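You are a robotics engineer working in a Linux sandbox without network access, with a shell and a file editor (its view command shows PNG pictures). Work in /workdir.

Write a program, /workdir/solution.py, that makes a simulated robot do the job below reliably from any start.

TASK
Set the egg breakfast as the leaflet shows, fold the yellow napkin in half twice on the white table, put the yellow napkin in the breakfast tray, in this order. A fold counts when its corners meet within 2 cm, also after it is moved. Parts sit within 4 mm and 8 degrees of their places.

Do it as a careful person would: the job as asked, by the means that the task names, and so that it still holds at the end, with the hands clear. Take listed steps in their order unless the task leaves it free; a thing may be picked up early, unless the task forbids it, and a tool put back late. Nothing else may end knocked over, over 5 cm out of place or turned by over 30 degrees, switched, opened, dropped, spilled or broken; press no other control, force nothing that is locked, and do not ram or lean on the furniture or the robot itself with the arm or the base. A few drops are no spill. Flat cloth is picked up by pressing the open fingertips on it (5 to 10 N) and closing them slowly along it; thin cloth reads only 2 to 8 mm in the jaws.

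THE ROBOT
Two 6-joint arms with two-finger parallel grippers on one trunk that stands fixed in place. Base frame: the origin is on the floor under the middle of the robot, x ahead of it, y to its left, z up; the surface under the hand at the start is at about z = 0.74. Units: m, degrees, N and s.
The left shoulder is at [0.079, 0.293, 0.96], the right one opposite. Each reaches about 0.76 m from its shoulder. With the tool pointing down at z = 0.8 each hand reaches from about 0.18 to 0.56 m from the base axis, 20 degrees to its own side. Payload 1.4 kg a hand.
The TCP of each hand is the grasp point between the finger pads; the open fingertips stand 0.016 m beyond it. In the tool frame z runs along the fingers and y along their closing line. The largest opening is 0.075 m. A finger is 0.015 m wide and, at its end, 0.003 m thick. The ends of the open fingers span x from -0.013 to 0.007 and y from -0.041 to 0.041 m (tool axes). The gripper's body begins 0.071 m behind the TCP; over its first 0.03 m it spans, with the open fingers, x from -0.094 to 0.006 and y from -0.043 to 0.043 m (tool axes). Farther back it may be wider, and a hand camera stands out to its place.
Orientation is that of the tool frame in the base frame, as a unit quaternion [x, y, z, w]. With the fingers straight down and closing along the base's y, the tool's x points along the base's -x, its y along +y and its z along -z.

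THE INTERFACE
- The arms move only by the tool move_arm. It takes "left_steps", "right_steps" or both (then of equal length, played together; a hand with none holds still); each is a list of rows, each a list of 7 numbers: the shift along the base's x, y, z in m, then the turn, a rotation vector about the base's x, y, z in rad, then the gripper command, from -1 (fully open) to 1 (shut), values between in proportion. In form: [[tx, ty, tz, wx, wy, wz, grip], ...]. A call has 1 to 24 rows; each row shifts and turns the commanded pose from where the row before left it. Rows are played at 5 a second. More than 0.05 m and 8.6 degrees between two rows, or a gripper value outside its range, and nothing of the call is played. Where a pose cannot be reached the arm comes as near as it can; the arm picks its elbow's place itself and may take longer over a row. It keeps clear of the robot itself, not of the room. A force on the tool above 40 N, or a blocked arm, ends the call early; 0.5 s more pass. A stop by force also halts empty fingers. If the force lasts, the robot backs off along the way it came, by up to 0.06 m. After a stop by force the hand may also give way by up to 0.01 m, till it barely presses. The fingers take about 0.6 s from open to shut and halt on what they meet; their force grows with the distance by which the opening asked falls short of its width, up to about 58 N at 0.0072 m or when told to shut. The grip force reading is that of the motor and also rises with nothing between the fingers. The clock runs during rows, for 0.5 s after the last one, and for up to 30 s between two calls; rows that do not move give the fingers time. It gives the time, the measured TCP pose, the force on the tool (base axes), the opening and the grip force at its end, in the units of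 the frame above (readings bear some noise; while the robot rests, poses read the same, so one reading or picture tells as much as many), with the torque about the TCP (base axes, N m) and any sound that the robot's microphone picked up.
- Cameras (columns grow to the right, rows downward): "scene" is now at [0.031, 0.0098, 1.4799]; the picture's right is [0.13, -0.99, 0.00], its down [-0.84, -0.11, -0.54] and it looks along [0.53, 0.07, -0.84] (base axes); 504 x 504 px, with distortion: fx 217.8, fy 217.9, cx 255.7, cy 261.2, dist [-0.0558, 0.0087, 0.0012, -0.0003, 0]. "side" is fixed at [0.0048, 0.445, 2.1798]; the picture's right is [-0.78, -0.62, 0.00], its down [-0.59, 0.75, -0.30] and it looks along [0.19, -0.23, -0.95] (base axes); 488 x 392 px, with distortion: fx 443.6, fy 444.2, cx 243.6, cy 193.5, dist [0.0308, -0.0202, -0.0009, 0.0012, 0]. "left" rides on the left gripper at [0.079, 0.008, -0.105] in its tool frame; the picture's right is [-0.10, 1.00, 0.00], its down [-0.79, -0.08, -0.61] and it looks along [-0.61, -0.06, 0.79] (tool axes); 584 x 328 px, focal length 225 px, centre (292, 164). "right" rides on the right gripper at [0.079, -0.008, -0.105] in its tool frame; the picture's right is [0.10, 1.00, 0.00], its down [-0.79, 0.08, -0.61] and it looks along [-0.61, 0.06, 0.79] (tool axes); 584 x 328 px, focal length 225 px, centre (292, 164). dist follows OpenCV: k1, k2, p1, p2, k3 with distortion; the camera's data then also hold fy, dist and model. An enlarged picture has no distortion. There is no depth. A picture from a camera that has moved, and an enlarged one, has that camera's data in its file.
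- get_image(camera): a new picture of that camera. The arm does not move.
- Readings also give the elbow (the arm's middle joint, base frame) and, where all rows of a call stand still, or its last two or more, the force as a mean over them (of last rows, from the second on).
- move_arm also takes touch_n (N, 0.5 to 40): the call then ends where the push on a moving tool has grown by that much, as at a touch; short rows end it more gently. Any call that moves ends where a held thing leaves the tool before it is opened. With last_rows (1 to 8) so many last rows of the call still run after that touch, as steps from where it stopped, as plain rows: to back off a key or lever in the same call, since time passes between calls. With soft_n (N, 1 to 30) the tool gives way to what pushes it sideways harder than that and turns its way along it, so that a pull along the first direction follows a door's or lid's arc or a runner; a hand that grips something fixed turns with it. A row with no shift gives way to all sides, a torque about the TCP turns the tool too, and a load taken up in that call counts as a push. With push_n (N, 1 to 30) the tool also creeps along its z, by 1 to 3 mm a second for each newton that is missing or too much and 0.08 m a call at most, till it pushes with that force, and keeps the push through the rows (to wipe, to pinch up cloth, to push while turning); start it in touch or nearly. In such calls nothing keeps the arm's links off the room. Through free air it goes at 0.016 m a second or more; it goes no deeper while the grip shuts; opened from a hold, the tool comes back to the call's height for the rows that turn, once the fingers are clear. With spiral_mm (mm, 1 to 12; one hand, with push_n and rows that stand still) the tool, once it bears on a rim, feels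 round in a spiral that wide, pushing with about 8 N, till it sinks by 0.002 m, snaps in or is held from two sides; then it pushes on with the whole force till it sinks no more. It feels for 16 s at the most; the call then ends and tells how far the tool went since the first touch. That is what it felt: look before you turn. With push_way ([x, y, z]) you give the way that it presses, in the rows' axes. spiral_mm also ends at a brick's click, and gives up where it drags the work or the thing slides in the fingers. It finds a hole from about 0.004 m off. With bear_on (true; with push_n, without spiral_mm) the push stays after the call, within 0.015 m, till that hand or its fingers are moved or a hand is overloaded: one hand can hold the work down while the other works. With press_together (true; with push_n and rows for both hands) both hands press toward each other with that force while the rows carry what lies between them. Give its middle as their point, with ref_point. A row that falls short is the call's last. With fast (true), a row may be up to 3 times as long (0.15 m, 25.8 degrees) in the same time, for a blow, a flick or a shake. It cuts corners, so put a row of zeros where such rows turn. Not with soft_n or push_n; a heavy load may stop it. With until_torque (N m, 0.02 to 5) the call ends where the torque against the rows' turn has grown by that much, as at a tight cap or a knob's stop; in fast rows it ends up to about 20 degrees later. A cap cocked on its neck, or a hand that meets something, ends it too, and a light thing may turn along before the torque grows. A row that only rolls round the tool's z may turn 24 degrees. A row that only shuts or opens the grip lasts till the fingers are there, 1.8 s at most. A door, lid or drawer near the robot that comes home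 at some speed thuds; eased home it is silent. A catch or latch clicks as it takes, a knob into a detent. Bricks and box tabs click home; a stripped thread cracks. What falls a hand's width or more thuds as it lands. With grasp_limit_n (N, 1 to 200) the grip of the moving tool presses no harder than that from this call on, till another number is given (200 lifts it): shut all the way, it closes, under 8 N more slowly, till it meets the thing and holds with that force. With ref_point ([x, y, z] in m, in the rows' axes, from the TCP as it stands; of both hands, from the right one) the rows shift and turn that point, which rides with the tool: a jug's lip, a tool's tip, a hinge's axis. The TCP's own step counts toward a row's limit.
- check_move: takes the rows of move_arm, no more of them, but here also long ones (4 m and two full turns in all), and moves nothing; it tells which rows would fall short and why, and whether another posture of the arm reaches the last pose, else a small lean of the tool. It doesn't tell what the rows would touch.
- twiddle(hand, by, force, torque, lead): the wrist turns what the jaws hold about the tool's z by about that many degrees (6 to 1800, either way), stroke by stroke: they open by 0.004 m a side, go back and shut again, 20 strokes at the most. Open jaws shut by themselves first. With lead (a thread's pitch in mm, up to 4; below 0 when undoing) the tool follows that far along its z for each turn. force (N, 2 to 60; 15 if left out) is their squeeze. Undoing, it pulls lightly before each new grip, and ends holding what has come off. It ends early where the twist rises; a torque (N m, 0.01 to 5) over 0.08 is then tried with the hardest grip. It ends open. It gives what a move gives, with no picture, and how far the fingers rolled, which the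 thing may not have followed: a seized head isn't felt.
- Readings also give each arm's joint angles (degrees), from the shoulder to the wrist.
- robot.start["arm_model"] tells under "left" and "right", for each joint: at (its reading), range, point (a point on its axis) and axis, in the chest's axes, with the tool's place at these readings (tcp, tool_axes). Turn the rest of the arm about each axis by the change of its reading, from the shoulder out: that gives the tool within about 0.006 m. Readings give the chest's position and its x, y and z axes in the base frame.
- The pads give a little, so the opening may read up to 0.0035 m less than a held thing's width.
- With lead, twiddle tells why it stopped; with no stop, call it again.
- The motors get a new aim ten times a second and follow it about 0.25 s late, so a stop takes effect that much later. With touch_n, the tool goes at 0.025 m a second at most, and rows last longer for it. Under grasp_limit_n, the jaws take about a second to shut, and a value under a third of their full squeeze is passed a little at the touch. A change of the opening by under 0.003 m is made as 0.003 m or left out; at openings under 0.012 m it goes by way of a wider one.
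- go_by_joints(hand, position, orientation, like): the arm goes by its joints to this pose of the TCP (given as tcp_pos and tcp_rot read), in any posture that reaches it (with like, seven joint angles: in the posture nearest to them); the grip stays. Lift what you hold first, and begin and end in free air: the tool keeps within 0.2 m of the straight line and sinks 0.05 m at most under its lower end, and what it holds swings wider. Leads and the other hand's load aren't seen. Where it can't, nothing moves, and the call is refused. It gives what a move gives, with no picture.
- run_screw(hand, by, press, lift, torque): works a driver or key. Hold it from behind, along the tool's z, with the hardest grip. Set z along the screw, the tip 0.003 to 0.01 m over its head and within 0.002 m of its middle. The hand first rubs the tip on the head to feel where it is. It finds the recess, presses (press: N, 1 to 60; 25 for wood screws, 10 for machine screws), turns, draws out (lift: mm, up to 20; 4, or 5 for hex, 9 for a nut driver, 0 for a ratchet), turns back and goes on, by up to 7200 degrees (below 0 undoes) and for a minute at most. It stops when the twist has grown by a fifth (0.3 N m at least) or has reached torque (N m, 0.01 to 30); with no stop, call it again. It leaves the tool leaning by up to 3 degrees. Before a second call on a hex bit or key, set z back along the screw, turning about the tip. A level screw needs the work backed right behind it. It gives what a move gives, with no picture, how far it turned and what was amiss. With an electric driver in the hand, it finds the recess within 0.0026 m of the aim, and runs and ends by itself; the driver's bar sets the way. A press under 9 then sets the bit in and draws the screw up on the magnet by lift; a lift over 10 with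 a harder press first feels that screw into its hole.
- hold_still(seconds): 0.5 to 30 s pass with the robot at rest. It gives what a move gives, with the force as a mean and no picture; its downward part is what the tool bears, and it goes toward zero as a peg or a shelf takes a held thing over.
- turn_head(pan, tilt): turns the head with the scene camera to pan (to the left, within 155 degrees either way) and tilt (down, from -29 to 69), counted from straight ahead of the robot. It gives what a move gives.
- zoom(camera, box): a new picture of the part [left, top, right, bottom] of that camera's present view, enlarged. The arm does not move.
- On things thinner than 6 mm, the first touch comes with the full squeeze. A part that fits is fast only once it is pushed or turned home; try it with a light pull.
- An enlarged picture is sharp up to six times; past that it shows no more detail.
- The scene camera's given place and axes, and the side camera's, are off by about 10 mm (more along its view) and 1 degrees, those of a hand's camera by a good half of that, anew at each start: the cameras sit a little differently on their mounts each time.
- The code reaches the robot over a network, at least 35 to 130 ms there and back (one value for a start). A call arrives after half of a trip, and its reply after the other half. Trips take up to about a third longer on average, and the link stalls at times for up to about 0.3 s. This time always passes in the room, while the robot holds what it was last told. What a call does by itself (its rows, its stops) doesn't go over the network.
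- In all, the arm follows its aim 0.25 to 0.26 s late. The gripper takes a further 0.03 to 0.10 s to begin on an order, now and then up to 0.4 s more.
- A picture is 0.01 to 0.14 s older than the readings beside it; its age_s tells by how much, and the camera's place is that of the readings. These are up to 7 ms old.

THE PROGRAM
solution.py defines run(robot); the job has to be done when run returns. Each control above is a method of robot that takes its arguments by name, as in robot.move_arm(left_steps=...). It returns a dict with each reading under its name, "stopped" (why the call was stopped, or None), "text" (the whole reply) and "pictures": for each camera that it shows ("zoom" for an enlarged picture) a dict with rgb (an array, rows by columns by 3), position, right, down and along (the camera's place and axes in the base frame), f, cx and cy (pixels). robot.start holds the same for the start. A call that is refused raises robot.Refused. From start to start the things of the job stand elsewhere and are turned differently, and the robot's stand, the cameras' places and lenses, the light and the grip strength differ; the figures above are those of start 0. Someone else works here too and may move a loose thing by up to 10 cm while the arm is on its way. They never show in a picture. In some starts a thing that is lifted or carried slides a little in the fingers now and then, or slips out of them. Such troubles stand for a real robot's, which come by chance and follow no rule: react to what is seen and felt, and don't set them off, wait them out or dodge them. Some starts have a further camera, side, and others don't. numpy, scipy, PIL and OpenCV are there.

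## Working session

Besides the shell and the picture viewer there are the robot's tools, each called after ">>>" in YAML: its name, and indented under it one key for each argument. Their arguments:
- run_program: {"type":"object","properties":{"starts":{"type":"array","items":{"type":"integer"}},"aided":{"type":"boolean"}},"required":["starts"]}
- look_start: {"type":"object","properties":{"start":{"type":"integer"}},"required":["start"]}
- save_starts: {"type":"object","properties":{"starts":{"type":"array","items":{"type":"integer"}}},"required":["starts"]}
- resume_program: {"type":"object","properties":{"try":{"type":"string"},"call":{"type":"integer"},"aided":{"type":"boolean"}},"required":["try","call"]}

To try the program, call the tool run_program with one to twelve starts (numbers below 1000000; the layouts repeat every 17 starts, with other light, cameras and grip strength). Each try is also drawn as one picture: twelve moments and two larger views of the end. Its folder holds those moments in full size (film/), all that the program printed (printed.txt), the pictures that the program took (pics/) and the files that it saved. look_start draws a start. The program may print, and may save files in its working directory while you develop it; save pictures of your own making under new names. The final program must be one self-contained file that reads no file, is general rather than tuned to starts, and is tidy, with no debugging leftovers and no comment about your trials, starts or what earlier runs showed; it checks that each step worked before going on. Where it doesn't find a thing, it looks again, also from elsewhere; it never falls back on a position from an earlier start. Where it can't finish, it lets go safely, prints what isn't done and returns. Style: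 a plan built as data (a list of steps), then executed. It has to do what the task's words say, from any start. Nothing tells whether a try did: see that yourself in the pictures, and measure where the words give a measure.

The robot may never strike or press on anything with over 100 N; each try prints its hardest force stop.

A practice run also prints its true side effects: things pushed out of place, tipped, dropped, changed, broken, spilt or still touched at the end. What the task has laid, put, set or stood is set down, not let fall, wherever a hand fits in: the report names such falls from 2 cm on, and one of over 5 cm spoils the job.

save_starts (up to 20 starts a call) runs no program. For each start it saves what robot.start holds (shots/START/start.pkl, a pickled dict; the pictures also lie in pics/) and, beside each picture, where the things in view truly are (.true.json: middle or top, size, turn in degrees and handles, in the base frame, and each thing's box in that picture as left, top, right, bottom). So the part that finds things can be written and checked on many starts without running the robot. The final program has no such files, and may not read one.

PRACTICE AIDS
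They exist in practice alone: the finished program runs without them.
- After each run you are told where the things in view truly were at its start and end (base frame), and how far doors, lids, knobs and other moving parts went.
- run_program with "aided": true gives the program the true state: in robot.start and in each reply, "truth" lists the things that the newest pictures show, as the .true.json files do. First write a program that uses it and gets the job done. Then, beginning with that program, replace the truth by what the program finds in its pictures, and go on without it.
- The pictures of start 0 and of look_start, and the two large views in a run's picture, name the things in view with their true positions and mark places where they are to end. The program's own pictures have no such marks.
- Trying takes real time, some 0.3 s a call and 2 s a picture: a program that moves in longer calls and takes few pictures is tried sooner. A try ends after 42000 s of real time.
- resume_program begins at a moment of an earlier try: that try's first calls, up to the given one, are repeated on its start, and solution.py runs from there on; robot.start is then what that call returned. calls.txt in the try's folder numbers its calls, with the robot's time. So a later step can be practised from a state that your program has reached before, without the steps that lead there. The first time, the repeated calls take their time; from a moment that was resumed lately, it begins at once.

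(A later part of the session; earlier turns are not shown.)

```bash
cd /workdir; cat src/p9c_folder.py
```

```text
# ---------------------------------------------------------------- folding the napkin

def swerve(levers, paths):
    """How far the flat napkin turns as a fingertip draws it along each of some paths.

    Points are complex numbers, and the levers run from the napkin's middle to the fingertip.
    """
    turns, gyration = 0, 0.135
    for step in np.diff(paths, axis=0):
        turns = turns + (np.conj(levers * np.exp(1j * turns)) * step).imag / (gyration ** 2 + np.abs(levers) ** 2)
    return turns


def complex_of(point):
    return point[0] + 1j * point[1]


class Bite:
    """How a corner is drawn over the table's left edge and gripped there (mm).

    These are the cloth's thickness, how far the corner juts out, and how far from the near hem the fingers take it.
    The drawing finger, which points that far below level (degrees), presses `ahead` of the near hem and `inward` along it.
    """

    def __init__(self, thickness, overhang, tail, ahead, inward, pitch=32, gain=1.0):
        self.thickness, self.overhang, self.tail = thickness * MM, overhang * MM, tail * MM
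        self.ahead, self.inward, self.pitch, self.gain = ahead * MM, inward * MM, pitch, gain

    def spot(self, corner, along):
        return on_table(corner + self.ahead * np.cross(along, Z) - self.inward * along, self.thickness)


SHEET, STRIP, PACKET = Bite(2, 25, 21, 60, 52, gain=1.07), Bite(4, 26, 26, 55, 50), Bite(8, 34, 12, 48, 48, pitch=40)


class Folder:
    """Folds the napkin and lays it in the tray.

    Cloth is taken by its faces: the left hand grips what has been drawn over the table's left edge, and the right hand
    grips the hem that the left hand has raised.  Corners are counted anticlockwise from the far right one.
    """
    SAIL = unit([0.145, 0.11, 0.275])

    def __init__(self, cell):
        self.cell, self.body, self.belief, self.hands = cell, cell.body, cell.belief, Hands(cell)
        self.left, self.right = self.body.arms
        self.width, self.length, self.yaw = 0.0, 0.0, 90 * DEG

    # ---- seeing

    def outline(self, arm=None, height=MM, around=None):
        """The napkin as a hand or, with no arm, the head sees it; the head looks to the left of the tray by default."""
        if arm:
            return Outline(self.belief.look(arm, around), self.cell.whites[arm.side], height)
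        y = self.belief.tray[1, 3]
        picture = self.belief.look(None, box(0.18, 0.75, y + 0.08, y + 0.62) if around is None else around)
        for arm in self.body.arms:
            for centre, radius in zip(*arm.spheres(arm.pose, arm.gap)):
                picture.block(np.tile(centre, (3, 1)), radius * picture.scale(centre))
        return Outline(picture, self.cell.whites['scene'], height)

    def survey(self, height=MM, yaw=0.0):
        """The napkin's outline and corners, seen with the arms out of the way, and with the head turned if need be."""
        self.cell.park(*self.body.arms)
        for pan in (None, 25, 0):
            if pan is not None:
                self.body.turn_head(pan, 57)
            with suppress(Trouble):
                outline = self.outline(None, height, None if pan is None else box(0.18, 0.8, -0.3, 0.65))
                return outline, outline.square(yaw)
        raise Trouble('the napkin is not to be seen')

    def measure(self):
        """The corners of the flat napkin, of which the tray may hide the first."""
        corners = self.survey()[1]
        corners[0] = corners[1] + corners[3] - corners[2]
        width, length = map(norm, sides(corners))
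        if abs(norm(corners[2] - corners[0]) - norm(corners[3] - corners[1])) > 0.06 or min(width, length) < 0.3:
            raise Trouble('the napkin does not lie flat')
        self.width, self.length = max(self.width, width), max(self.length, length)
        return corners

    def strip(self):
        return self.folded(self.width, self.length / 2, 2 * MM)

    def packet(self):
        return self.folded(self.width / 2, self.length / 2, 3 * MM, self.yaw)

    def folded(self, width, length, height, yaw=0.0):
        """The corners of the napkin, which should have been folded to about this size."""
        corners = self.survey(height, yaw)[1]
        if np.abs(np.linalg.norm(sides(corners), axis=1) - [width, length]).max() > 0.045:
            raise Trouble('the fold has not come out square')
        return corners

    def corner(self, arm, near, ways, reach, height=2 * MM):
        """A corner on the table as a hand or the head sees it, or where it is expected if it is hidden."""
        with suppress(Trouble):
            return on_table(self.outline(arm, height).corner(near, ways, reach))
        return near

    def jutting(self, near, along, bite):
        """The corner by the table's edge as if it didn't droop, seen from the left hand straight above the edge."""
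        arm, edge = self.left, self.cell.left
        above = on_table(near) + np.array([36 - 90 * max(along[0], 0), -14, 57]) * MM
        self.cell.travel({arm: self.hands.posture(arm, above, slanted(-47, 40), (15, 25, 10))}, {arm: 0})
        outline = self.outline(arm, bite.thickness / 2)
        (x, y), close = outline.points[:, :2].T, outline.around(near, 0.07)
        hem = outline.outermost(close & (np.abs(y - min(edge, near[1]) + 13 * MM) < 9 * MM), np.cross(Z, along))
        tip = outline.outermost(close & (np.abs(x - hem[0] - 0.02) < 0.02), Y)
        return on_table(hem + along * (tip[1] + 0.08 * max(tip[1] - edge, 0) - hem[1]) / along[1])

    def holds(self, arm):
        return 0.3 * MM < arm.gap < 14 * MM

    def insist(self, *arms):
        if not all(map(self.holds, arms)):
            raise Trouble('the napkin has slipped out')

    # ---- moving it over the table

    def free(self):
        """Draws the napkin out from under the tray if that stands on it, while the right hand lifts the tray's rim."""
        for _ in range(3):
            corners = self.measure()
            hem = corners[0] + np.linspace(0, 1, 30)[:, None] * (corners[3] - corners[0])
            gap = (np.abs(apply(inv(self.belief.tray), hem)[:, :2]) - TRAY.HALF).max(1).min()
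            if gap > 3 * MM:
                return
            rim, spot = self.lift_rim(), on_table(corners.mean(0) + 0.11 * Y, SHEET.thickness)
            try:
                self.haul([spot, spot + (18 * MM - gap) * Y])
            finally:
                self.lower_rim(rim)
            self.cell.find_tray()
        raise Trouble('the tray stands on the napkin')

    def lift_rim(self):
        """Tips the tray a little by its left wall.  Returns the tool's pose for setting it down."""
        arm, tray, opening = self.right, self.belief.tray, 35 * MM
        out = tray[:3, 0] * np.sign(tray[1, 0])
        ahead = np.cross(out, Z)
        rim = tray[:3, 3] + (TRAY.HALF[0] - TRAY.WALL / 2) * out - 0.01 * ahead + 11 * MM * Z
        T = self.hands.posture(arm, rim, pointing(heading(ahead), 20 * DEG), (5, 40, 2), [0.06 * Z], opening=opening, room=2 * MM)
        self.cell.travel({arm: shifted(T, 0.06 * Z)}, {arm: opening})
        self.body.move({arm: arm.line(shifted(T, 0.025 * Z), 0.07)}, rest=1)
        self.body.settle({arm: arm.target}, MM, 2)
        self.body.move({arm: arm.line(T, 0.05)}, rest=1)
        self.body.grip(arm, 0, 4)
        self.body.grip(arm, 0, 2)
        if abs(arm.gap - TRAY.WALL) < 6 * MM:
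            tipped = nudge(np.r_[0, 0, 0, 3.6 * DEG * ahead], tray[:3, 3] - TRAY.HALF[0] * out) @ T
            self.body.move({arm: arm.line(tipped, 0.04)}, rest=2, free=False, pushes=[2 * Z])
        return T

    def lower_rim(self, T):
        arm = self.right
        self.body.move({arm: arm.line(T, 0.04)}, rest=1, free=False)
        self.body.grip(arm, 35 * MM, 3)
        self.body.move({arm: arm.line(shifted(T, 0.06 * Z), 0.07)}, free=False)
        self.cell.park(*self.body.arms)

    def haul(self, points):
        wish = pointing(heading(points[len(points) // 2] - self.left.base))
        self.hands.drag(self.left, points, wish, (25, 15, 60), 7)

    @property
    def nearest(self):
        """How near to the robot the left hand can grip at the table's edge."""
        return 0.345 if self.cell.left < 0.388 else 0.325

    @property
    def tray_side(self):
        """How far to the left the tray reaches."""
        return apply(self.belief.tray, TRAY.HALF[0] * np.array([X, -X]))[:, 1].max()

    def bring(self):
        """Draws the flat napkin to where both hands can take its near hem.  Returns its corners."""
        for attempt in range(4):
            corners = self.measure()
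            spot = complex_of(SHEET.spot(corners[2], unit(sides(corners)[0])))
            path = spot + np.linspace(0, 1j, 12) * (self.cell.left + SHEET.overhang - corners[2, 1]) / SHEET.gain
            later = path[-1] + (complex_of(corners.T) - spot) * np.exp(1j * swerve(spot - complex_of(corners.mean(0)), path))
            misses = [(self.nearest - later[2].real) / (6 * MM), (0.316 - later[3].real) / (6 * MM), (later[2].real - 0.38) / 0.02,
                      abs(np.angle(later[1] - later[2]) + 3 * DEG) / (7 * DEG)]
            course = self.course(corners)
            if max(misses) < 1 + 0.8 * attempt or norm(course[-1] - course[0]) < 8 * MM:
                return corners
            self.haul(course)
        raise Trouble('the napkin cannot be brought within reach')

    def course(self, corners):
        """The fingertip's way that brings the flat napkin beside the table's edge, and turns it square as it trails."""
        corner, left, far = map(complex_of, (corners[2], *sides(corners)))
        u, v, bulge = (grid.ravel() for grid in np.meshgrid(*[np.linspace(0.1, 0.9, 12)] * 2, np.linspace(-0.16, 0.16, 5)))
        spots, levers = corner - u * left + v * far, (0.5 - u) * left + (v - 0.5) * far
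        goal = np.clip(corner.real, self.nearest, 0.36) + 1j * (self.cell.left - 0.02)
        shares, turns = np.linspace(0, 1, 25)[:, None], 4 * DEG - np.angle(far)
        for _ in range(2):
            ways = goal + (spots - corner) * np.exp(1j * turns) - spots
            paths = spots + shares * ways * (1 + 4j * bulge * (1 - shares))
            turns = swerve(levers, paths)
        lacks = [np.abs(turns + np.angle(far) - 4 * DEG) / (4 * DEG), np.abs(bulge) / 0.12,
                 (paths.imag.max(0) - self.cell.left + 0.023) / 0.002, (max(self.cell.near + 0.03, 0.265) - paths.real.min(0)) / 0.005,
                 (0.07 - (np.conj(levers) * ways).real / np.abs(ways)) / 0.05,
                 (np.abs(paths - complex_of(self.left.base)).max(0) - 0.5) / 0.04]
        best = paths[::4, (np.maximum(lacks, 0) ** 2).sum(0).argmin()]
        return [np.array([point.real, point.imag, TABLE + SHEET.thickness]) for point in best]

    # ---- taking it at the table's edge

    def by_edge(self, x):
        """Gives the open left hand's pose at the table's edge, for a height of the lower fingertip and a share of the way out."""
        point, out = np.array([x, self.cell.left + 9 * MM, TABLE + 6 * MM]), np.array([-0.03, 0.05, 0])
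        R = self.hands.posture(self.left, point, slanted(-47, 27), (15, 25, 10), [out - 0.015 * Z, out + 0.06 * Z], opening=OPEN)[:3, :3]
        return lambda height, share=0.0: opened(held_at(on_table(point + share * out, height), R, END), OPEN)

    def reach_under(self, at, height):
        """Brings the open left hand down beside the table, and near to its edge on a slope that clears a curled corner."""
        arm = self.left
        self.cell.travel({arm: at(0.03, 1)}, {arm: OPEN})
        self.body.move(through({arm: [arm.target, at(height + 0.018, 1), at(height, 0.4)]}, 0.08), rest=1)
        self.body.settle({arm: arm.target}, 2 * MM, 1)

    def find_edges(self):
        """Sees where the table ends beside the napkin, and has the left hand feel exactly where that is."""
        outline, corners = self.survey()
        start, white = on_table(corners[2] + 0.02 * X - 0.02 * Y), self.cell.whites['scene']
        self.cell.left = table_edge(outline.picture, white, start, Y, 0.35 * X)
        self.cell.near = -table_edge(outline.picture, white, start, -X, -0.35 * Y)
        self.cell.backdrop.pose[0, 3] = max(self.cell.backdrop.pose[0, 3], corners[:, 0].max() + 0.02)
        arm, at = self.left, self.by_edge(self.nearest + 0.035)
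        self.reach_under(at, -0.02)
        spot = self.hands.touch(arm, at(-0.02), Y, self.cell.left, 3, 8 * MM)
        felt = apply(arm.pose, spot)[1]
        self.cell.left = np.clip(self.cell.left, felt - 15 * MM, felt + 5 * MM)
        self.belief.feel(arm, spot, Y, self.cell.left)
        self.body.move(through({arm: [arm.pose, at(-0.02, 1), at(0.03, 1)]}, 0.08), free=False)

    def present(self, corner, along, bite):
        """Draws the cloth until a corner juts over the table's edge, and returns where that corner is.

        The near hem runs `along` to the corner.
        """
        for attempt in range(5):
            lack = self.cell.left + bite.overhang - corner[1]
            if abs(lack) > (4 + attempt) * MM:
                spot = bite.spot(corner, along)
                points = [spot, spot + lack / bite.gain * Y]
                corner = corner + bite.gain * self.hands.drag(self.left, points, slanted(-48, bite.pitch), (15, 25, 10), 4.5)
            elif attempt:
                return corner
            corner = self.jutting(corner, along, bite)
        raise Trouble("the napkin cannot be drawn over the table's edge")

    def grip(self, corner, bite):
        """Raises the lower finger under the jutting cloth, and shuts the upper one on it.  Tells whether that holds it."""
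        arm, at, low = self.left, self.by_edge(corner[0] + bite.tail), -bite.overhang - 8 * MM
        self.reach_under(at, low)
        for gap in np.array([5, 10, 15]) * MM:
            under = against(at(low), OPEN, Y, self.cell.left + gap)
            up = shifted(under, (6 * MM - low) * Z)
            self.body.move({arm: arm.line(under, 0.05) + [under] + arm.line(up, 0.05, under)}, rest=1, free=False)
            if up[2, 3] - arm.pose[2, 3] < 14 * MM:
                openings, shut = np.linspace(OPEN, 0, 7), opened(shifted(up, 2 * MM * Z), -OPEN)
                self.body.move({arm: [opened(shut, opening) for opening in openings[1:]]}, {arm: openings}, rest=3, free=False)
                if self.holds(arm):
                    return True
                break
        self.body.grip(arm, 0.05, 2)
        self.hands.draw({arm: [0.03 * Y, 0.045 * Y + 0.08 * Z]})
        return False

    def take(self, find, bite):
        """Takes the cloth with the left hand by the third of the corners that `find` gives.  Returns where they all lay then."""
        for _ in range(3):
            corners = on_table(find())
            with suppress(Trouble):
                corner = self.present(corners[2], unit(corners[2] - corners[3]), bite)
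                if self.grip(corner, bite):
                    return corners + corner - corners[2]
        raise Trouble('the napkin cannot be gripped')
< truncated lines 285-353 >
...4), key(0.052, 0.11, 0.8, 0.04), key(0.032, 0.09, 0.9, 0.023),
                          key(0.02, 0.074, 0.95, 0.011)], 0.085, rest=1)
        self.insist(arm)
        other = self.corner(arm, other, (-ahead, -along), 0.045, 3 * MM)
        self.hands.glide([key(0.006, 0.04, 1, 0.002)], 0.06, rest=1)
        other = self.corner(arm, other, (-ahead, -along), 0.03, 3 * MM)
        self.hands.glide([key(0.001, 0.026, 1), key(0, 0.016, 1)], 0.04, rest=1)
        room = np.clip((other[1] - self.tray_side - 0.01) / 0.04, 0, 1)
        out = unit(-room * along - (1 - 0.65 * room) * ahead)
        self.body.play({arm: [arm.aim] * 3}, {arm: [12 * MM]})
        self.hands.draw({arm: [0.01 * out + 0.004 * Z, 0.046 * out + 0.008 * Z, 0.052 * out + 0.06 * Z]})
        Corner(self, self.packet()[2], unit(ahead + along)).tidy()

    # ---- into the tray

    def turn_packet(self):
        """Turns the packet until its loose corners point over the table's edge.  Returns its corners, those third."""
        goal = -20 * DEG
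        for attempt in range(4):
            corners = self.packet()
            lack = goal - heading(corners[0] - corners[2]) - 45 * DEG
            if abs(lack) < (15 + 5 * attempt) * DEG:
                return corners
            middle, lever = on_table(corners.mean(0), PACKET.thickness), unit(corners[2] - corners[0])
            self.hands.wheel(self.left, middle + 0.055 * lever, middle - 0.082 * lever, lack)
            self.yaw = goal
        raise Trouble('the folded napkin cannot be turned')

    def put_in_tray(self):
        """Lifts the packet by its four loose corners, and lays it on the tray's bed from the opposite corner on."""
        corners, arm, tray = self.take(self.turn_packet, PACKET), self.left, self.belief.tray
        start, way, diagonal = fingertips(arm.target), unit(corners[0] - corners[2]), np.hypot(self.width, self.length) / 2
        hang, skew = diagonal - (start - corners[2]) @ way, wrap(heading(arm.target[:3, 2]) - heading(way)) / DEG
        across = level(wrap(4 * heading(tray[:3, 0])) / 4 - 45 * DEG)
        far = apply(tray, TRAY.BED) + (diagonal / 2 + 0.004) * across

        def key(point, way, pitch=45):
            return {arm: (point, rot(heading(way) * Z) @ rot(pitch * DEG * Y) @ slanted(skew, 0), (40, 12, 15))}

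        def over(back, height, pitch=45):
            return key(far - back * across + height * Z, across, pitch)

        self.hands.glide([key(start + out * way + up * Z, way, pitch) for out, up, pitch in
                          ((0.005, 0.04, 32), (0.04, 0.125, 42), (0.1, hang + 0.005, 45), (0.12, hang + 0.05, 45))], 0.09, rest=2)
        self.insist(arm)
        back = next((back for back in np.arange(0.004, 0.07, 0.005) if arm.margin(held_at(
            far - back * across + (hang + 0.03) * Z, slanted(heading(far - arm.base) / DEG, 12), END)) > 6 * DEG), 0.07)
        halfway = on_table((start + 0.12 * way + far - back * across) / 2, hang + 0.055)
        self.hands.glide([key(halfway, way + across), over(back, hang + 0.03)], 0.12, rest=3)
        self.hands.glide([over(back, hang - 0.005), over(max(back + 0.025, 0.042), hang - 0.035), over(0.102, hang - 0.095),
                          over(hang - 0.06, 0.07, 38), over(hang - 0.026, 0.04, 31), over(hang - 0.015, 0.026, 28)], 0.06, rest=1)
        self.insist(arm)
        self.body.move({arm: [opened(arm.target, opening * MM) for opening in (4, 8, 8)]}, {arm: [18 * MM]}, free=False)
        self.hands.draw({arm: [-0.012 * across + 0.006 * Z, -0.03 * across + 0.016 * Z, -0.04 * across + 0.07 * Z]})
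        Corner(self, far - (diagonal - 0.012) * across, across, TRAY.FLOOR).tidy(11 * MM)

    def check_tray(self):
        """Looks whether the folded napkin lies within the tray's bed."""
        self.cell.park(*self.body.arms)
        tray = self.belief.tray
        outline = self.outline(None, 0.015, apply(tray, box(-0.17, 0.17, -0.22, 0.15, 0, 0.02)))
        if np.abs(apply(inv(tray), outline.points) - TRAY.BED)[:, :2].max() > TRAY.HALF[0] + 0.015:
            raise Trouble('the napkin does not lie within the tray')

    def let_go(self):
        """Lowers what the hands still hold to the table, lets go of it and clears the hands away."""
        arms = [arm for arm in self.body.arms if arm.opening == 0 and self.holds(arm)]
        with suppress(Trouble):
            if arms:
                self.hands.draw({arm: [min(0, TABLE + 0.03 - fingertips(arm.target)[2]) * Z] for arm in arms})
                self.hands.open(arms, 0.03)
                self.hands.draw({arm: [0.06 * Z - 0.04 * arm.target[:3, 2]] for arm in arms})
        self.cell.park(*self.body.arms)


class Drape:
    """The first fold, from when both hands hold the near hem, each some way in from its corner.

    Places count from the middle of the lane's near end: `ahead` along it, and `left` across it.
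    """

    def __init__(self, folder, insets, tail):
        self.folder, self.hands, self.insets = folder, folder.hands, insets
        self.arms = left, right = folder.body.arms
        self.tails = {left: tail + 10 * MM, right: 30 * MM}
        edge, tray = folder.cell.left, folder.tray_side
        self.yaw, self.back = (4 * DEG, 0.068) if edge > 0.448 else (0.0, 0.088)
        self.ahead, self.left = level(self.yaw), level(self.yaw + np.pi / 2)
        middle = np.array([0.365, np.clip(tray + folder.width / 2 + 0.04, edge - 0.195, edge - 0.178), TABLE])
        self.lane = {arm: middle + arm.sign * folder.width / 2 * self.left for arm in self.arms}
        self.corners, self.drop = dict(self.lane), folder.length - 0.02
        self.hem = unit(fingertips(left.target) - fingertips(right.target))
        self.skew = np.arcsin(self.hem @ right.target[:3, 2]) / DEG + 4

    def key(self, ahead, height, pitches, landing=False):
        """The held corners that far ahead of the lower ones and above them, with the hands pitched down by so many degrees."""
        left, right = self.arms
        wishes = {left: (rot(pitches[0] * DEG * Y) @ slanted(-48, 27), (15, 20, 25)),
                  right: (rot(pitches[1] * DEG * Y) @ slanted(self.skew, 0), (45, 6, 20))}
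        return {arm: (self.corners[arm] + (ahead + self.tails[arm]) * self.ahead
                      + (height + (0.03 - self.tails[arm]) / 2) * Z
                      - (arm.sign * (self.insets[arm] - (1 + 3.5 * landing) * MM) + 3 * landing * MM) * self.left,
                      rot(self.yaw * Z) @ wish, leeway)
                for arm, (wish, leeway) in wishes.items()}

    def top(self):
        return self.key(-self.back, self.drop + 0.02, (36, 25))

    def hang(self):
        """Lifts the napkin clear of the table, keeping the hem just slack."""
        (left, right), top = self.arms, self.top()
        starts, ends = (np.array(points) for points in ([fingertips(arm.target) for arm in self.arms], [top[arm][0] for arm in self.arms]))
        keys = []
        for share, up in ((0.12, 0.16), (0.35, 0.42), (0.6, 0.68), (0.82, 0.88)):
            hem = rot(share * between(self.hem, self.left)) @ self.hem
            middle = starts.mean(0) + [share * up, share, up] * (ends - starts).mean(0)
            half = ((1 - share) * norm(starts[0] - starts[1]) + share * norm(ends[0] - ends[1]) - 6 * MM) / 2
            ahead = unit(np.cross(hem, Z))
            frame = np.c_[ahead, hem, np.cross(ahead, hem)] @ rot((90 - 65 * share) * DEG * Y)
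            keys.append({left: (middle + half * hem, blend(left.target, pose(rotation=top[left][1]), share)[:3, :3], top[left][2]),
                         right: (middle - half * hem, frame @ slanted(self.skew, 0), top[right][2])})
        self.hands.glide(keys + [top], 0.11, rest=3)
        self.folder.insist(*self.arms)

    def see_inset(self, arm):
        """Sees how far the hanging napkin sticks out beside the fingers, on their camera's side."""
        with suppress(Trouble):
            x, y, _ = self.folder.outline(arm).in_tool(arm.pose, 12 * MM).T
            seen = x[(np.abs(y - 2 * MM) < 0.01) & (x < 0.1)].max(initial=0) - 6 * MM
            self.insets[arm] = np.clip(seen, self.insets[arm] - 0.012, self.insets[arm] + 0.012)

    def see_hem(self):
        """Sees where the lower corners have come to lie.  The right arm may hide its own."""
        left, right = self.arms
        with suppress(Trouble):
            outline = self.folder.outline(None, 2 * MM)
            self.corners[left] = on_table(outline.corner(self.corners[left], (-self.ahead, self.left), 0.11))
            self.corners[right] = on_table(outline.hem_end(self.corners[left], -self.folder.width * self.left, -self.ahead))
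            seen = on_table(outline.corner(self.corners[right], (-self.ahead, -self.left), 0.04))
            if (seen - self.corners[right]) @ self.left < 0.016:
                self.corners[right] = seen

    def sight(self, reach):
        """Has each hand see the corner under it.  Tells whether both are there, with no pleat in the hem between them."""
        before, (left, right) = dict(self.corners), self.arms
        for arm in self.arms:
            self.corners[arm] = self.folder.corner(arm, before[arm], (-self.ahead, arm.sign * self.left), reach, 3 * MM)
        return (all(self.corners[arm] is not before[arm] for arm in self.arms)
                and norm(self.corners[left] - self.corners[right]) > self.folder.width - 0.028)

    def lay_out(self):
        """Lays the free half on the table, and brings the held corners back over the free ones."""
        key, glide, drop = self.key, self.hands.glide, self.drop
        glide([key(0.015 - self.back, drop - 0.008, (36, 25)), key(0.02, drop - 0.026, (40, 25)),
               key(0.07, drop - 0.052, (40, 23)), key(0.11, drop - 0.082, (40, 20)), key(0.143, 0.22, (40, 18))], 0.08)
        self.see_hem()
        glide([key(self.folder.length / 2 - 0.022, 0.18, (40, 15))], 0.07)
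        self.see_hem()
        glide([key(0.111, 0.164, (36, 15)), key(0.052, 0.114, (25, 22)), key(0.026, 0.07, (14, 28))], 0.07, rest=1)
        self.folder.insist(*self.arms)

    def take_up(self):
        """Lifts the napkin clear again, with its hem drawn tauter."""
        keys = [self.key(0.06, 0.125, (25, 22)), self.key(0.12, 0.18, (38, 17))]
        self.corners, self.insets = dict(self.lane), {arm: inset - 2.5 * MM for arm, inset in self.insets.items()}
        keys += [self.key(0.1, self.drop - 0.06, (40, 20)), self.key(0.01, self.drop, (40, 25)), self.top()]
        self.hands.glide(keys, 0.12, rest=8)

    def fold(self):
        self.hang()
        self.see_inset(self.arms[1])
        self.lay_out()
        for _ in range(2):
            if self.sight(0.045):
                break
            self.take_up()
            self.lay_out()
        else:
            self.sight(0.07)
        self.hands.glide([self.key(0.011, 0.043, (4, 31), True)], 0.05, rest=1)
        self.sight(0.02)
        self.hands.glide([self.key(0, 0.024, (0, 31), True), self.key(-0.005, 0.015, (0, 31), True)], 0.04, rest=1)
        self.release()

    def release(self):
        """Draws the fingers out from the corners."""
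        left, right = self.arms
        for arm, up in ((right, 0.011), (left, 0.008)):
            self.hands.open([arm], 18 * MM)
            out = -unit(flat(arm.target[:3, 2]))
            self.hands.draw({arm: [0.034 * out + up * Z, 0.048 * out + 2 * up * Z, 0.052 * out + 0.06 * Z]})


class Corner:
    """Loose corners of the folded napkin that lie on one another, on a floor at some height, and the hand that evens them."""
    SPAN = 28 * MM

    def __init__(self, folder, tip, inward, floor=0.0):
        self.folder, self.hands, self.cell = folder, folder.hands, folder.cell
        self.tip, self.inward, self.floor = on_table(tip, floor), inward, floor
        self.arm, self.other = sorted(folder.body.arms, key=lambda arm: norm(arm.base - tip))

    def tidy(self, allowed=6 * MM):
        """Strokes the layers flat, and draws the top one on for as long as it falls short of the others by more than is allowed."""
        self.cell.park(self.other)
        with suppress(Trouble):
            self.smooth()
            for _ in range(4):
                shortfalls = self.shortfalls()
                hem = int(shortfalls[1][0] > shortfalls[0][0])
                if shortfalls[hem][0] < allowed:
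                    break
                self.draw_on(hem, *shortfalls[hem])

    def look(self, reach=0.025):
        outline = self.folder.outline(self.arm, self.floor + 2 * MM)
        self.tip = outline.corner(self.tip, [rot(turn * DEG * Z) @ -self.inward for turn in (45, -45)], reach)
        return outline

    def shortfalls(self):
        return self.look().shortfalls(self.tip, self.inward)

    def hover(self, point, wish, leeway, opening=0.0):
        """Brings the hand over a point, and returns its pose there on the floor."""
        arm, needs = self.arm, dict(opening=opening, room=4 * MM)
        T = self.hands.posture(arm, on_table(point, self.floor), wish, leeway, [0.06 * Z], **needs)
        if self.hands.crowding(arm, T, **needs) > 4 or norm(rotvec(wish.T @ T[:3, :3]) / np.radians(leeway)) > 2.5:
            raise Trouble("the napkin's corner is out of reach")
        self.cell.travel({arm: shifted(T, 0.06 * Z)}, {arm: opening})
        return T

    def smooth(self):
        """Strokes the layers flat, from within."""
        arm = self.arm
        T = self.hover(self.tip + 0.03 * self.inward, pointing(heading(self.tip - arm.base)), (12, 12, 60))
        self.look(0.045)
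        T = held_at(self.tip + 0.016 * self.inward + MM * Z, T[:3, :3], END)
        self.folder.body.move(through({arm: [arm.target, shifted(T, 0.035 * self.inward + 0.03 * Z), shifted(T, 0.012 * Z)]}, 0.06), free=False)
        try:
            self.hands.touch(arm, T, Z, fingertips(T)[2], 3)
        finally:
            self.hands.rise(arm, 0.09)

    def across(self, way):
        """The tool's rotation that points down and closes along a way."""
        return max((pointing(heading(side * np.cross(Z, way))) for side in (1, -1)), key=lambda R: R[:, 0] @ (self.arm.base - self.tip))

    def draw_on(self, hem, lack, spot, way):
        """Draws the top layer towards a hem with one fingertip, while the other pins the layers that show there."""
        arm, opening = self.arm, min(lack, 0.02) + self.SPAN
        T = self.hover(spot + (opening / 2 + 4.5 * MM) * way, rot(3 * DEG * np.cross(way, Z)) @ self.across(way), (3, 8, 8), opening)
        again, seen, _ = self.shortfalls()[hem]
        if again > lack / 2:
            travel = min((lack + again) / 2, 0.018) + 3 * MM
            openings = np.linspace(opening, opening - travel, 1 + round(travel / 0.005))[1:]
            try:
                self.hands.press(arm, shifted(T, flat(seen - spot)), 6)
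                self.folder.body.play({arm: [arm.aim] * (len(openings) + 3)}, {arm: openings})
            finally:
                self.hands.rise(arm)
```

```bash
cd /workdir; cat src/p9a_napkin_sight.py src/p9b_hands.py src/p9d_job.py
```

```text
# ---------------------------------------------------------------- seeing the napkin and the table's edges

class Outline:
    """The napkin's silhouette in a picture, laid on the level plane at some height over the table.

    Its points are `open` where nothing borders on them that might hide more of the napkin.
    """
    STRIPES = 26.7, 37.2  # mm from the hems

    def __init__(self, picture, white, height):
        mask = (is_yellow(picture.channels - white) & (picture.blocked == 0)).astype(np.uint8)
        mask = cv2.morphologyEx(mask, cv2.MORPH_OPEN, np.ones((2, 2)))
        mask = cv2.morphologyEx(mask, cv2.MORPH_CLOSE, np.ones((9, 9)))
        contours = cv2.findContours(mask, cv2.RETR_EXTERNAL, cv2.CHAIN_APPROX_NONE)[0]
        least = 150 + 0.05 * max(map(cv2.contourArea, contours), default=0)
        contours = [contour[:, 0] for contour in contours if cv2.contourArea(contour) > least]
        if not contours:
            raise Trouble('the napkin is not to be seen')
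        self.picture, self.pixels = picture, np.vstack(contours) - 0.5
        self.points = picture.onto(self.pixels, TABLE + height)
        self.open = picture.shows(self.pixels[:, None] + 4 * np.array([[1, 0], [0, 1], [-1, 0], [0, -1]]), 0).all(1)

    def around(self, point, reach):
        return np.linalg.norm(self.points[:, :2] - point[:2], axis=1) < reach

    def outermost(self, among, way):
        """The point, among some, that lies farthest in a direction."""
        index = np.where(among, self.points @ way, -np.inf).argmax()
        if not (among & self.open)[index]:
            raise Trouble("the napkin's hem is not to be seen")
        return self.points[index]

    def corner(self, near, ways, reach):
        """The corner that bounds all layers in two directions, within reach of where it is expected."""
        tip = self.outermost(self.around(near, reach), sum(ways))
        offsets = self.points[self.around(tip, 14 * MM)] - tip
        if (offsets @ sum(ways)).max() > 0:
            raise Trouble("the napkin's corner is not where it should be")
        return tip + sum((offsets @ way).max() * way for way in ways)

    def hem_end(self, corner, way, outward):
        """Where the hem ends that runs from a corner about that way, judged by as much of it as is seen."""
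        points, along = [corner], unit(way)
        for share in np.arange(0.3, 1, 0.08):
            offsets = self.points - corner - share * way
            with suppress(Trouble):
                points.append(self.outermost((np.abs(offsets @ along) < 6 * MM) & (np.abs(offsets @ outward) < 0.06 * share + 0.01), outward))
        offsets = np.array(points[-5:]) - corner
        return corner + way + outward * (np.polyval(np.polyfit(offsets @ along, offsets @ outward, 1), norm(way)) if len(points) > 2 else 0)

    def square(self, yaw=0.0):
        """The corners of a rectangular outline, anticlockwise from the one on the far right when facing about yaw."""
        (x, y), _, angle = cv2.minAreaRect(self.points[:, :2].astype(np.float32))
        yaw += wrap(4 * (angle * DEG - yaw)) / 4
        ways = [level(yaw + k * np.pi / 2) for k in range(-1, 4)]
        return np.array([self.corner(np.array([x, y]), pair, 1.0) for pair in zip(ways, ways[1:])])

    def top_corner(self, tip, inward):
        """The top layer's corner near a tip of the outline, and the ways along its hems, both told by where its stripes bend."""
        steps, depth, fits = np.arange(-14, 71) * MM, np.minimum(*np.meshgrid(np.arange(50), np.arange(50))), []
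        pattern = detail(sum(np.exp(-((depth - middle) / 2.5) ** 2) for middle in self.STRIPES))[16:38, 16:38]
        for turn in np.arange(-24, 25, 4):
            ways = np.array([rot((turn + side) * DEG * Z) @ inward for side in (45, -45)])
            points = lattice(tip + steps[:, None] * ways[0], steps[:, None] * ways[1]).reshape(len(steps), -1, 3)
            pixels = self.picture.project(points)
            pale = np.clip(detail(sample(self.picture.channels, pixels) @ [0, -1, 1]), -0.3, 0.3) * self.picture.shows(pixels)
            scores = cv2.matchTemplate(pale[16:, 16:], pattern, cv2.TM_CCORR_NORMED) - 0.2 * (turn / 24) ** 2
            fits.append((scores.max(), points[np.unravel_index(scores.argmax(), scores.shape)], ways))
        score, corner, ways = max(fits, key=first)
        if score < 0.5:
            raise Trouble("the napkin's stripes are not to be seen")
        return corner, ways

    def shortfalls(self, tip, inward):
        """For both hems at a corner: how far the top layer falls short of the rest, a spot on their edge, and the way in from it."""
        corner, ways = self.top_corner(tip, inward)
        offsets, found = self.points[self.open & self.around(tip, 0.05)] - corner, []
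        for way, along in (ways, ways[::-1]):
            out, on = -offsets @ way, offsets @ along
            lack = (out - 0.15 * np.maximum(on, 0))[on < 0.025].max(initial=0)
            place = max(on[out > 0.6 * lack].min(initial=0.025), 0) + 7 * MM
            found.append((lack, corner + place * along - out[np.abs(on - place) < 3 * MM].max(initial=0) * way, way))
        return found

    def in_tool(self, T, depth):
        """The outline in the frame of a tool at T, laid on the plane that lies so far along the fingers."""
        eye = apply(inv(T), self.picture.eye)
        rays = np.c_[(self.pixels - self.picture.centre) / self.picture.f, np.ones(len(self.pixels))]
        rays = rays @ (inv(T) @ self.picture.pose)[:3, :3].T
        return eye + rays * (depth - eye[2]) / rays[:, 2:]


def detail(image):
    image = image.astype(np.float32)
    return image - cv2.GaussianBlur(image, (0, 0), 4)


def sides(corners):
    """The ways along a rectangle's near hem to the left and along its left hem away from the robot, at full length."""
    return (corners[1] + corners[2] - corners[0] - corners[3]) / 2, (corners[0] + corners[1] - corners[2] - corners[3]) / 2


def table_edge(picture, white, start, way, along):
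    """How far along `way` the white table ends, looking from the line that runs `along` from a point on it."""
    steps = np.arange(-0.02, 0.25, 0.5 * MM)
    points = lattice(start + np.linspace(0, 1, 80)[:, None] * along, steps[:, None] * way)
    pixels = picture.project(points).reshape(80, -1, 2)
    tint = cv2.GaussianBlur(sample(picture.channels, pixels) - white, (0, 0), 2)
    drop = (tint[:, :-8, 0] - tint[:, 8:, 0]) * picture.shows(pixels[:, 8:]) * (tint[:, :-8, 1] < 0.3) * (tint[:, 8:, 1] < 0.4)
    drop = np.clip(drop, -0.4, 0.4).mean(0)
    begin = np.argmax(drop >= min(0.12, drop.max()))
    return float(start @ way + steps[4 + begin + drop[begin:begin + 16].argmax()])


# ---------------------------------------------------------------- moves for handling cloth

END = np.array([1, 0, 16]) * MM
END_CORNERS = np.array([[6, 0, 16], [-5, 0, 16], [-13, 0, 8]]) * MM


def flat(v):
    return np.asarray(v) * [1, 1, 0]


def on_table(point, height=0.0):
    return flat(point) + (TABLE + height) * Z


def fingertips(T):
    return apply(T, END)


def slanted(yaw, pitch, roll=-90):
    """A tool rotation that points to a heading and that far below level, by default with one finger over the other (degrees)."""
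    return pointing(yaw * DEG, (90 - pitch) * DEG) @ rot(roll * DEG * Z)


def opened(T, opening):
    """The pose in which the lower finger stays where it is at T when the shut hand opens."""
    return shifted(T, np.sign(T[2, 1]) * T[:3, 1] * opening / 2)


def leading(T, gap, normal):
    """The fingertips' corner that first meets a face with this normal; at an upright face, that of the lower finger."""
    corners = lattice(END_CORNERS, np.outer([gap / 2, gap / 2 + 3 * MM, -gap / 2, -gap / 2 - 3 * MM], Y))
    if normal[2] == 0:
        corners = corners[apply(T, corners)[:, 2] < fingertips(T)[2]]
    return corners[(apply(T, corners) @ normal).argmin()]


def against(T, gap, normal, offset):
    """The pose, shifted along the normal, in which the fingertips just meet the plane with that normal and offset."""
    return shifted(T, (offset - apply(T, leading(T, gap, normal)) @ normal) * normal)


def through(keys, speed):
    """For each arm a path that eases its fingertips through its key poses, in step with the other's."""
    tips = {arm: [T @ pose(END) for T in poses] for arm, poses in keys.items()}
    lengths = np.max([[max(norm((B - A)[:3, 3]), 0.14 * norm(rotvec(B @ inv(A)))) for A, B in zip(poses, poses[1:])]
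                      for poses in tips.values()], axis=0)
    marks = np.r_[0, np.cumsum(lengths + 1e-6)]
    places = np.interp(eased(marks[-1], speed) * marks[-1], marks, np.arange(len(marks))) * (1 - 1e-9)
    return {arm: [blend(poses[int(u)], poses[int(u) + 1], u % 1) @ pose(-END) for u in places] for arm, poses in tips.items()}


class Hands:
    """Moves of the fingertips, in which the wrists give way as far as reach and room demand."""
    TURNS = np.array([v for v in lattice(*(np.outer([0, 1, -1], axis) for axis in (X, Y, Z))) if 0 < np.abs(v).sum() < 3])

    def __init__(self, cell):
        self.cell, self.body = cell, cell.body

    def crowding(self, arm, T, opening=4 * MM, others=(), room=8 * MM):
        """The cost of a pose for coming near the joints' limits, the robot's body, the things or the other arm."""
        lacks = [(7 * DEG - arm.margin(T)) / (1.5 * DEG), (12 * MM - arm.guard(T)) / (3 * MM),
                 (room - self.cell.clearance(arm, T, opening, touching=True)) / (2 * MM),
                 (42 * MM - self.cell.apart({**dict(others), arm: T}, opening)) / (8 * MM)]
        return (np.maximum(lacks, 0) ** 2).sum()

    def posture(self, arm, point, wish, leeway=(15, 15, 15), also=(), start=None, **needs):
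        """The pose with the fingertips at a point that keeps nearest to a wished rotation.

        The leeway is in degrees about the tool's axes.  The pose has to be possible `also` when shifted by some offsets.
        """
        def cost(x):
            T = held_at(point, wish @ rot(x), END)
            return ((x / np.radians(leeway)) ** 2).sum() + sum(self.crowding(arm, shifted(T, by), **needs) for by in (0, *also))

        starts = [np.zeros(3)] + ([] if start is None else [rotvec(wish.T @ start[:3, :3])])
        best, x = min(((cost(x), x) for x in starts), key=first)
        turns, step = unit(self.TURNS), 12 * DEG
        while step > DEG and best > 0:
            for k, turn in enumerate(turns):
                value = cost(x + step * turn)
                if value < best - 1e-3:
                    best, x, turns = value, x + step * turn, np.roll(turns, -k, 0)
                    break
            else:
                step /= 2
        return held_at(point, wish @ rot(x), END)

    def glide(self, keys, speed, rest=0, opening=4 * MM):
        """Takes fingertips through keys, each of which gives some arms a point, a wished rotation and its leeway."""
        poses = {arm: [arm.target] for arm in keys[0]}
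        for key in keys:
            for arm, wanted in key.items():
                latest = {other: path[-1] for other, path in poses.items()}
                poses[arm].append(self.posture(arm, *wanted, start=latest[arm], others=latest, opening=opening))
        if self.body.move(through(poses, speed), rest=rest, free=False)['stopped']:
            raise Trouble('a hand has met something')

    def draw(self, ways, speed=0.05):
        """Takes each of some hands through offsets from where it is, without turning it."""
        keys = [{arm: (fingertips(arm.target) + by, arm.target[:3, :3]) for arm, by in zip(ways, offsets)}
                for offsets in zip(*ways.values())]
        self.glide(keys, speed, opening=max(arm.opening for arm in ways))

    def open(self, arms, opening):
        """Opens hands by raising the upper finger."""
        self.body.move({arm: [opened(arm.target, share * opening) for share in (0.5, 1, 1)] for arm in arms},
                       {arm: [opening] for arm in arms}, free=False)

    def touch(self, arm, T, normal, offset, force=5, margin=0.0):
        """Feels, near the pose T and from a margin before it, for a face of the table.  Returns the tool's spot that meets it."""
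        T, push, share = against(T, arm.opening, normal, offset), -force * normal, 0
        for depth in np.arange(MM - margin, 20 * MM, 8 * MM):
            path = arm.line(shifted(T, -depth * normal), 0.035)
            shares = [share] * len(path) + ([1, 1] if share else [0.33, 0.66, 1, 1, 1])
            self.body.move({arm: path}, rest=len(shares) - len(path), free=False, pushes=np.outer(shares, push))
            unhindered, share = arm.true(arm.goal + arm.give(arm.goal, push), arm.errors), 1
            if (fingertips(arm.pose) - fingertips(unhindered)) @ normal > 4.5 * MM:
                return leading(arm.pose, arm.opening, normal)
        raise Trouble('the table is not to be felt')

    def probe(self, arm, point, wish, leeway):
        """Feels for the top at a point, in about the wished posture.  Returns the tool's spot and the motor angles at the touch."""
        T = self.posture(arm, point, wish, leeway, [0.07 * Z], room=14 * MM)
        self.cell.travel({arm: shifted(T, 0.07 * Z)}, {arm: 0})
        self.body.move({arm: arm.line(shifted(T, 0.03 * Z), 0.07)}, rest=1)
        touched = self.touch(arm, T, Z, point[2], 4, 12 * MM), arm.q
        self.body.move({arm: arm.line(shifted(T, 0.07 * Z), 0.07, arm.pose)}, free=False)
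        return touched

    def press(self, arm, T, force):
        """Lowers the fingertips from above a pose until they press on what lies there.  Returns the tool's spot that does."""
        low = shifted(T, 0.025 * Z)
        self.body.move({arm: arm.line(low, 0.07)}, rest=1)
        self.body.settle({arm: low}, 1.5 * MM, 2)
        return self.touch(arm, T, Z, fingertips(T)[2], force)

    def rise(self, arm, height=0.06):
        self.body.move({arm: arm.line(shifted(arm.pose, height * Z), 0.06, arm.pose)}, free=False)

    def stroke(self, arm, keys, force):
        """Presses the shut fingertips on cloth and slides them through key poses.  Returns how far they have gone."""
        height = fingertips(keys[0])[2]
        self.cell.travel({arm: shifted(keys[0], 0.065 * Z)}, {arm: 0})
        self.cell.belief.feel(arm, self.press(arm, keys[0], 5), Z, height)
        start = fingertips(arm.pose)
        path = [against(shifted(T, start - fingertips(keys[0])), 0, Z, height) for T in through({arm: keys}, 0.06)[arm]]
        steps = flat(np.diff([start, *map(fingertips, path)], axis=0))
        pushes = force * (0.25 * steps / np.maximum(np.linalg.norm(steps, axis=1, keepdims=True), MM) - Z)
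        self.body.move({arm: path}, rest=2, free=False, pushes=pushes)
        end = fingertips(arm.pose)
        top = self.posture(arm, end + 0.055 * Z, keys[-1][:3, :3])
        self.body.move({arm: [held_at(end + 0.055 * share * Z, blend(keys[-1], top, share ** 2)[:3, :3], END)
                              for share in (0.02, 0.08, 0.2, 0.45, 0.8, 1)]}, free=False)
        return flat(end - start)

    def drag(self, arm, points, wish, leeway, force):
        """Draws cloth along with the shut fingers, through points on its top.  Returns how far they have gone."""
        needs = dict(also=[0.06 * Z + 0.012 * unit(flat(points[-1] - arm.base))], room=12 * MM)
        start = self.posture(arm, points[0], wish, leeway, **needs)
        end = self.posture(arm, points[-1], start[:3, :3], **needs)
        start = self.posture(arm, points[0], end[:3, :3], **needs)
        points = [*points[:-1], points[-1] + 2 * MM * unit(points[-1] - points[-2])]
        keys = [held_at(point, blend(start, end, k / (len(points) - 1))[:3, :3], END) for k, point in enumerate(points)]
        return self.stroke(arm, keys, force)

    def wheel(self, arm, point, pivot, angle):
        """Turns cloth about a pivot, with the shut fingers pressed on a point of its top and turning along."""
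        shares, options = np.linspace(0, 1, 7), []
        points = [np.minimum(pivot + rot(share * angle * Z) @ (point - pivot), [2, self.cell.left - 0.03, 2]) for share in shares]
        for swing in (0, 15, -15, 30):
            middle = heading(points[3] - arm.base) + swing * DEG
            keys = [self.posture(arm, point, pointing(middle + (share - 0.5) * angle), (8, 25, 1), [0.05 * Z], room=12 * MM)
                    for point, share in zip(points, shares)]
            options.append((sum(self.crowding(arm, T, room=12 * MM) + 3 * (1 + T[2, 2]) for T in keys), keys))
            if options[-1][0] < 2:
                break
        self.stroke(arm, min(options, key=first)[1], 4.5)


# ---------------------------------------------------------------- the job

Step = namedtuple('Step', 'name action tries vital', defaults=(1, True))


def breakfast():
    """The parts in the leaflet's order, with the tray's rings counted from the leaflet's left."""
    def seat(ring, height, route, hidden):
        return Seat(pose([TRAY.RINGS[ring][0], TRAY.RING_Y, height * MM]), route, hidden * MM)

    cups = [Part('egg cup', CUP, 30, seat(ring, 6, RING, 7)) for ring in (0, 3)]
    return [*cups,
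            Part('salt shaker', SALT, 30, seat(1, 6, RING, 7)),
            Part('pepper shaker', PEPPER, 30, seat(2, 6, RING, 7)),
            Part('brown boiled egg', BROWN_EGG, 14, seat(0, 32.3, BOWL, 19), cups[0]),
            Part('white boiled egg', WHITE_EGG, 14, seat(3, 32.3, BOWL, 19), cups[1]),
            Part('wooden egg spoon', SPOON, 25, Seat(pose([0, 0.0788, 0.016]), SLOT))]


def plan(cell, setter, folder):
    """The job's steps in their order.  Each checks its result; the job ends at a vital one that fails."""
    return [Step('find the tray', cell.find_tray, tries=2),
            *(Step(f'calibrate the {arm.side} arm', partial(cell.calibrate, arm), tries=2) for arm in cell.body.arms[::-1]),
            Step('get the napkin clear of the tray', folder.free, tries=2, vital=False),
            *(Step(f'set the {part.name}', partial(setter.set, part), vital=False) for part in setter.parts),
            Step('complete the breakfast', partial(setter.complete, 0.9), vital=False),
            Step("find the table's edge", folder.find_edges, tries=2),
            Step('fold the napkin once', folder.fold_once, tries=2),
            Step('fold the napkin again', folder.fold_again, tries=2),
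            Step('put the napkin in the tray', folder.put_in_tray, tries=2),
            Step('have the napkin within the tray', folder.check_tray, vital=False),
            Step('have the breakfast still set', partial(setter.complete, 1.4), vital=False)]


def perform(step, let_go):
    """Carries a step out, and lets go safely after each try that fails.  Returns what has gone wrong, or None."""
    for _ in range(step.tries):
        try:
            step.action()
            return None
        except Exception as error:
            problem = error
        with suppress(Exception):
            let_go()
    return problem


def execute(steps, let_go):
    for k, step in enumerate(steps):
        problem = perform(step, let_go)
        if problem:
            print(f'Failed to {step.name}: {problem}.')
            if step.vital:
                print('Not done: ' + '; '.join(step.name for step in steps[k:]) + '.')
                return


def run(robot):
    cell = Cell(robot)
    setter, folder = Setter(cell, breakfast()), Folder(cell)
    execute(plan(cell, setter, folder), folder.let_go)
```

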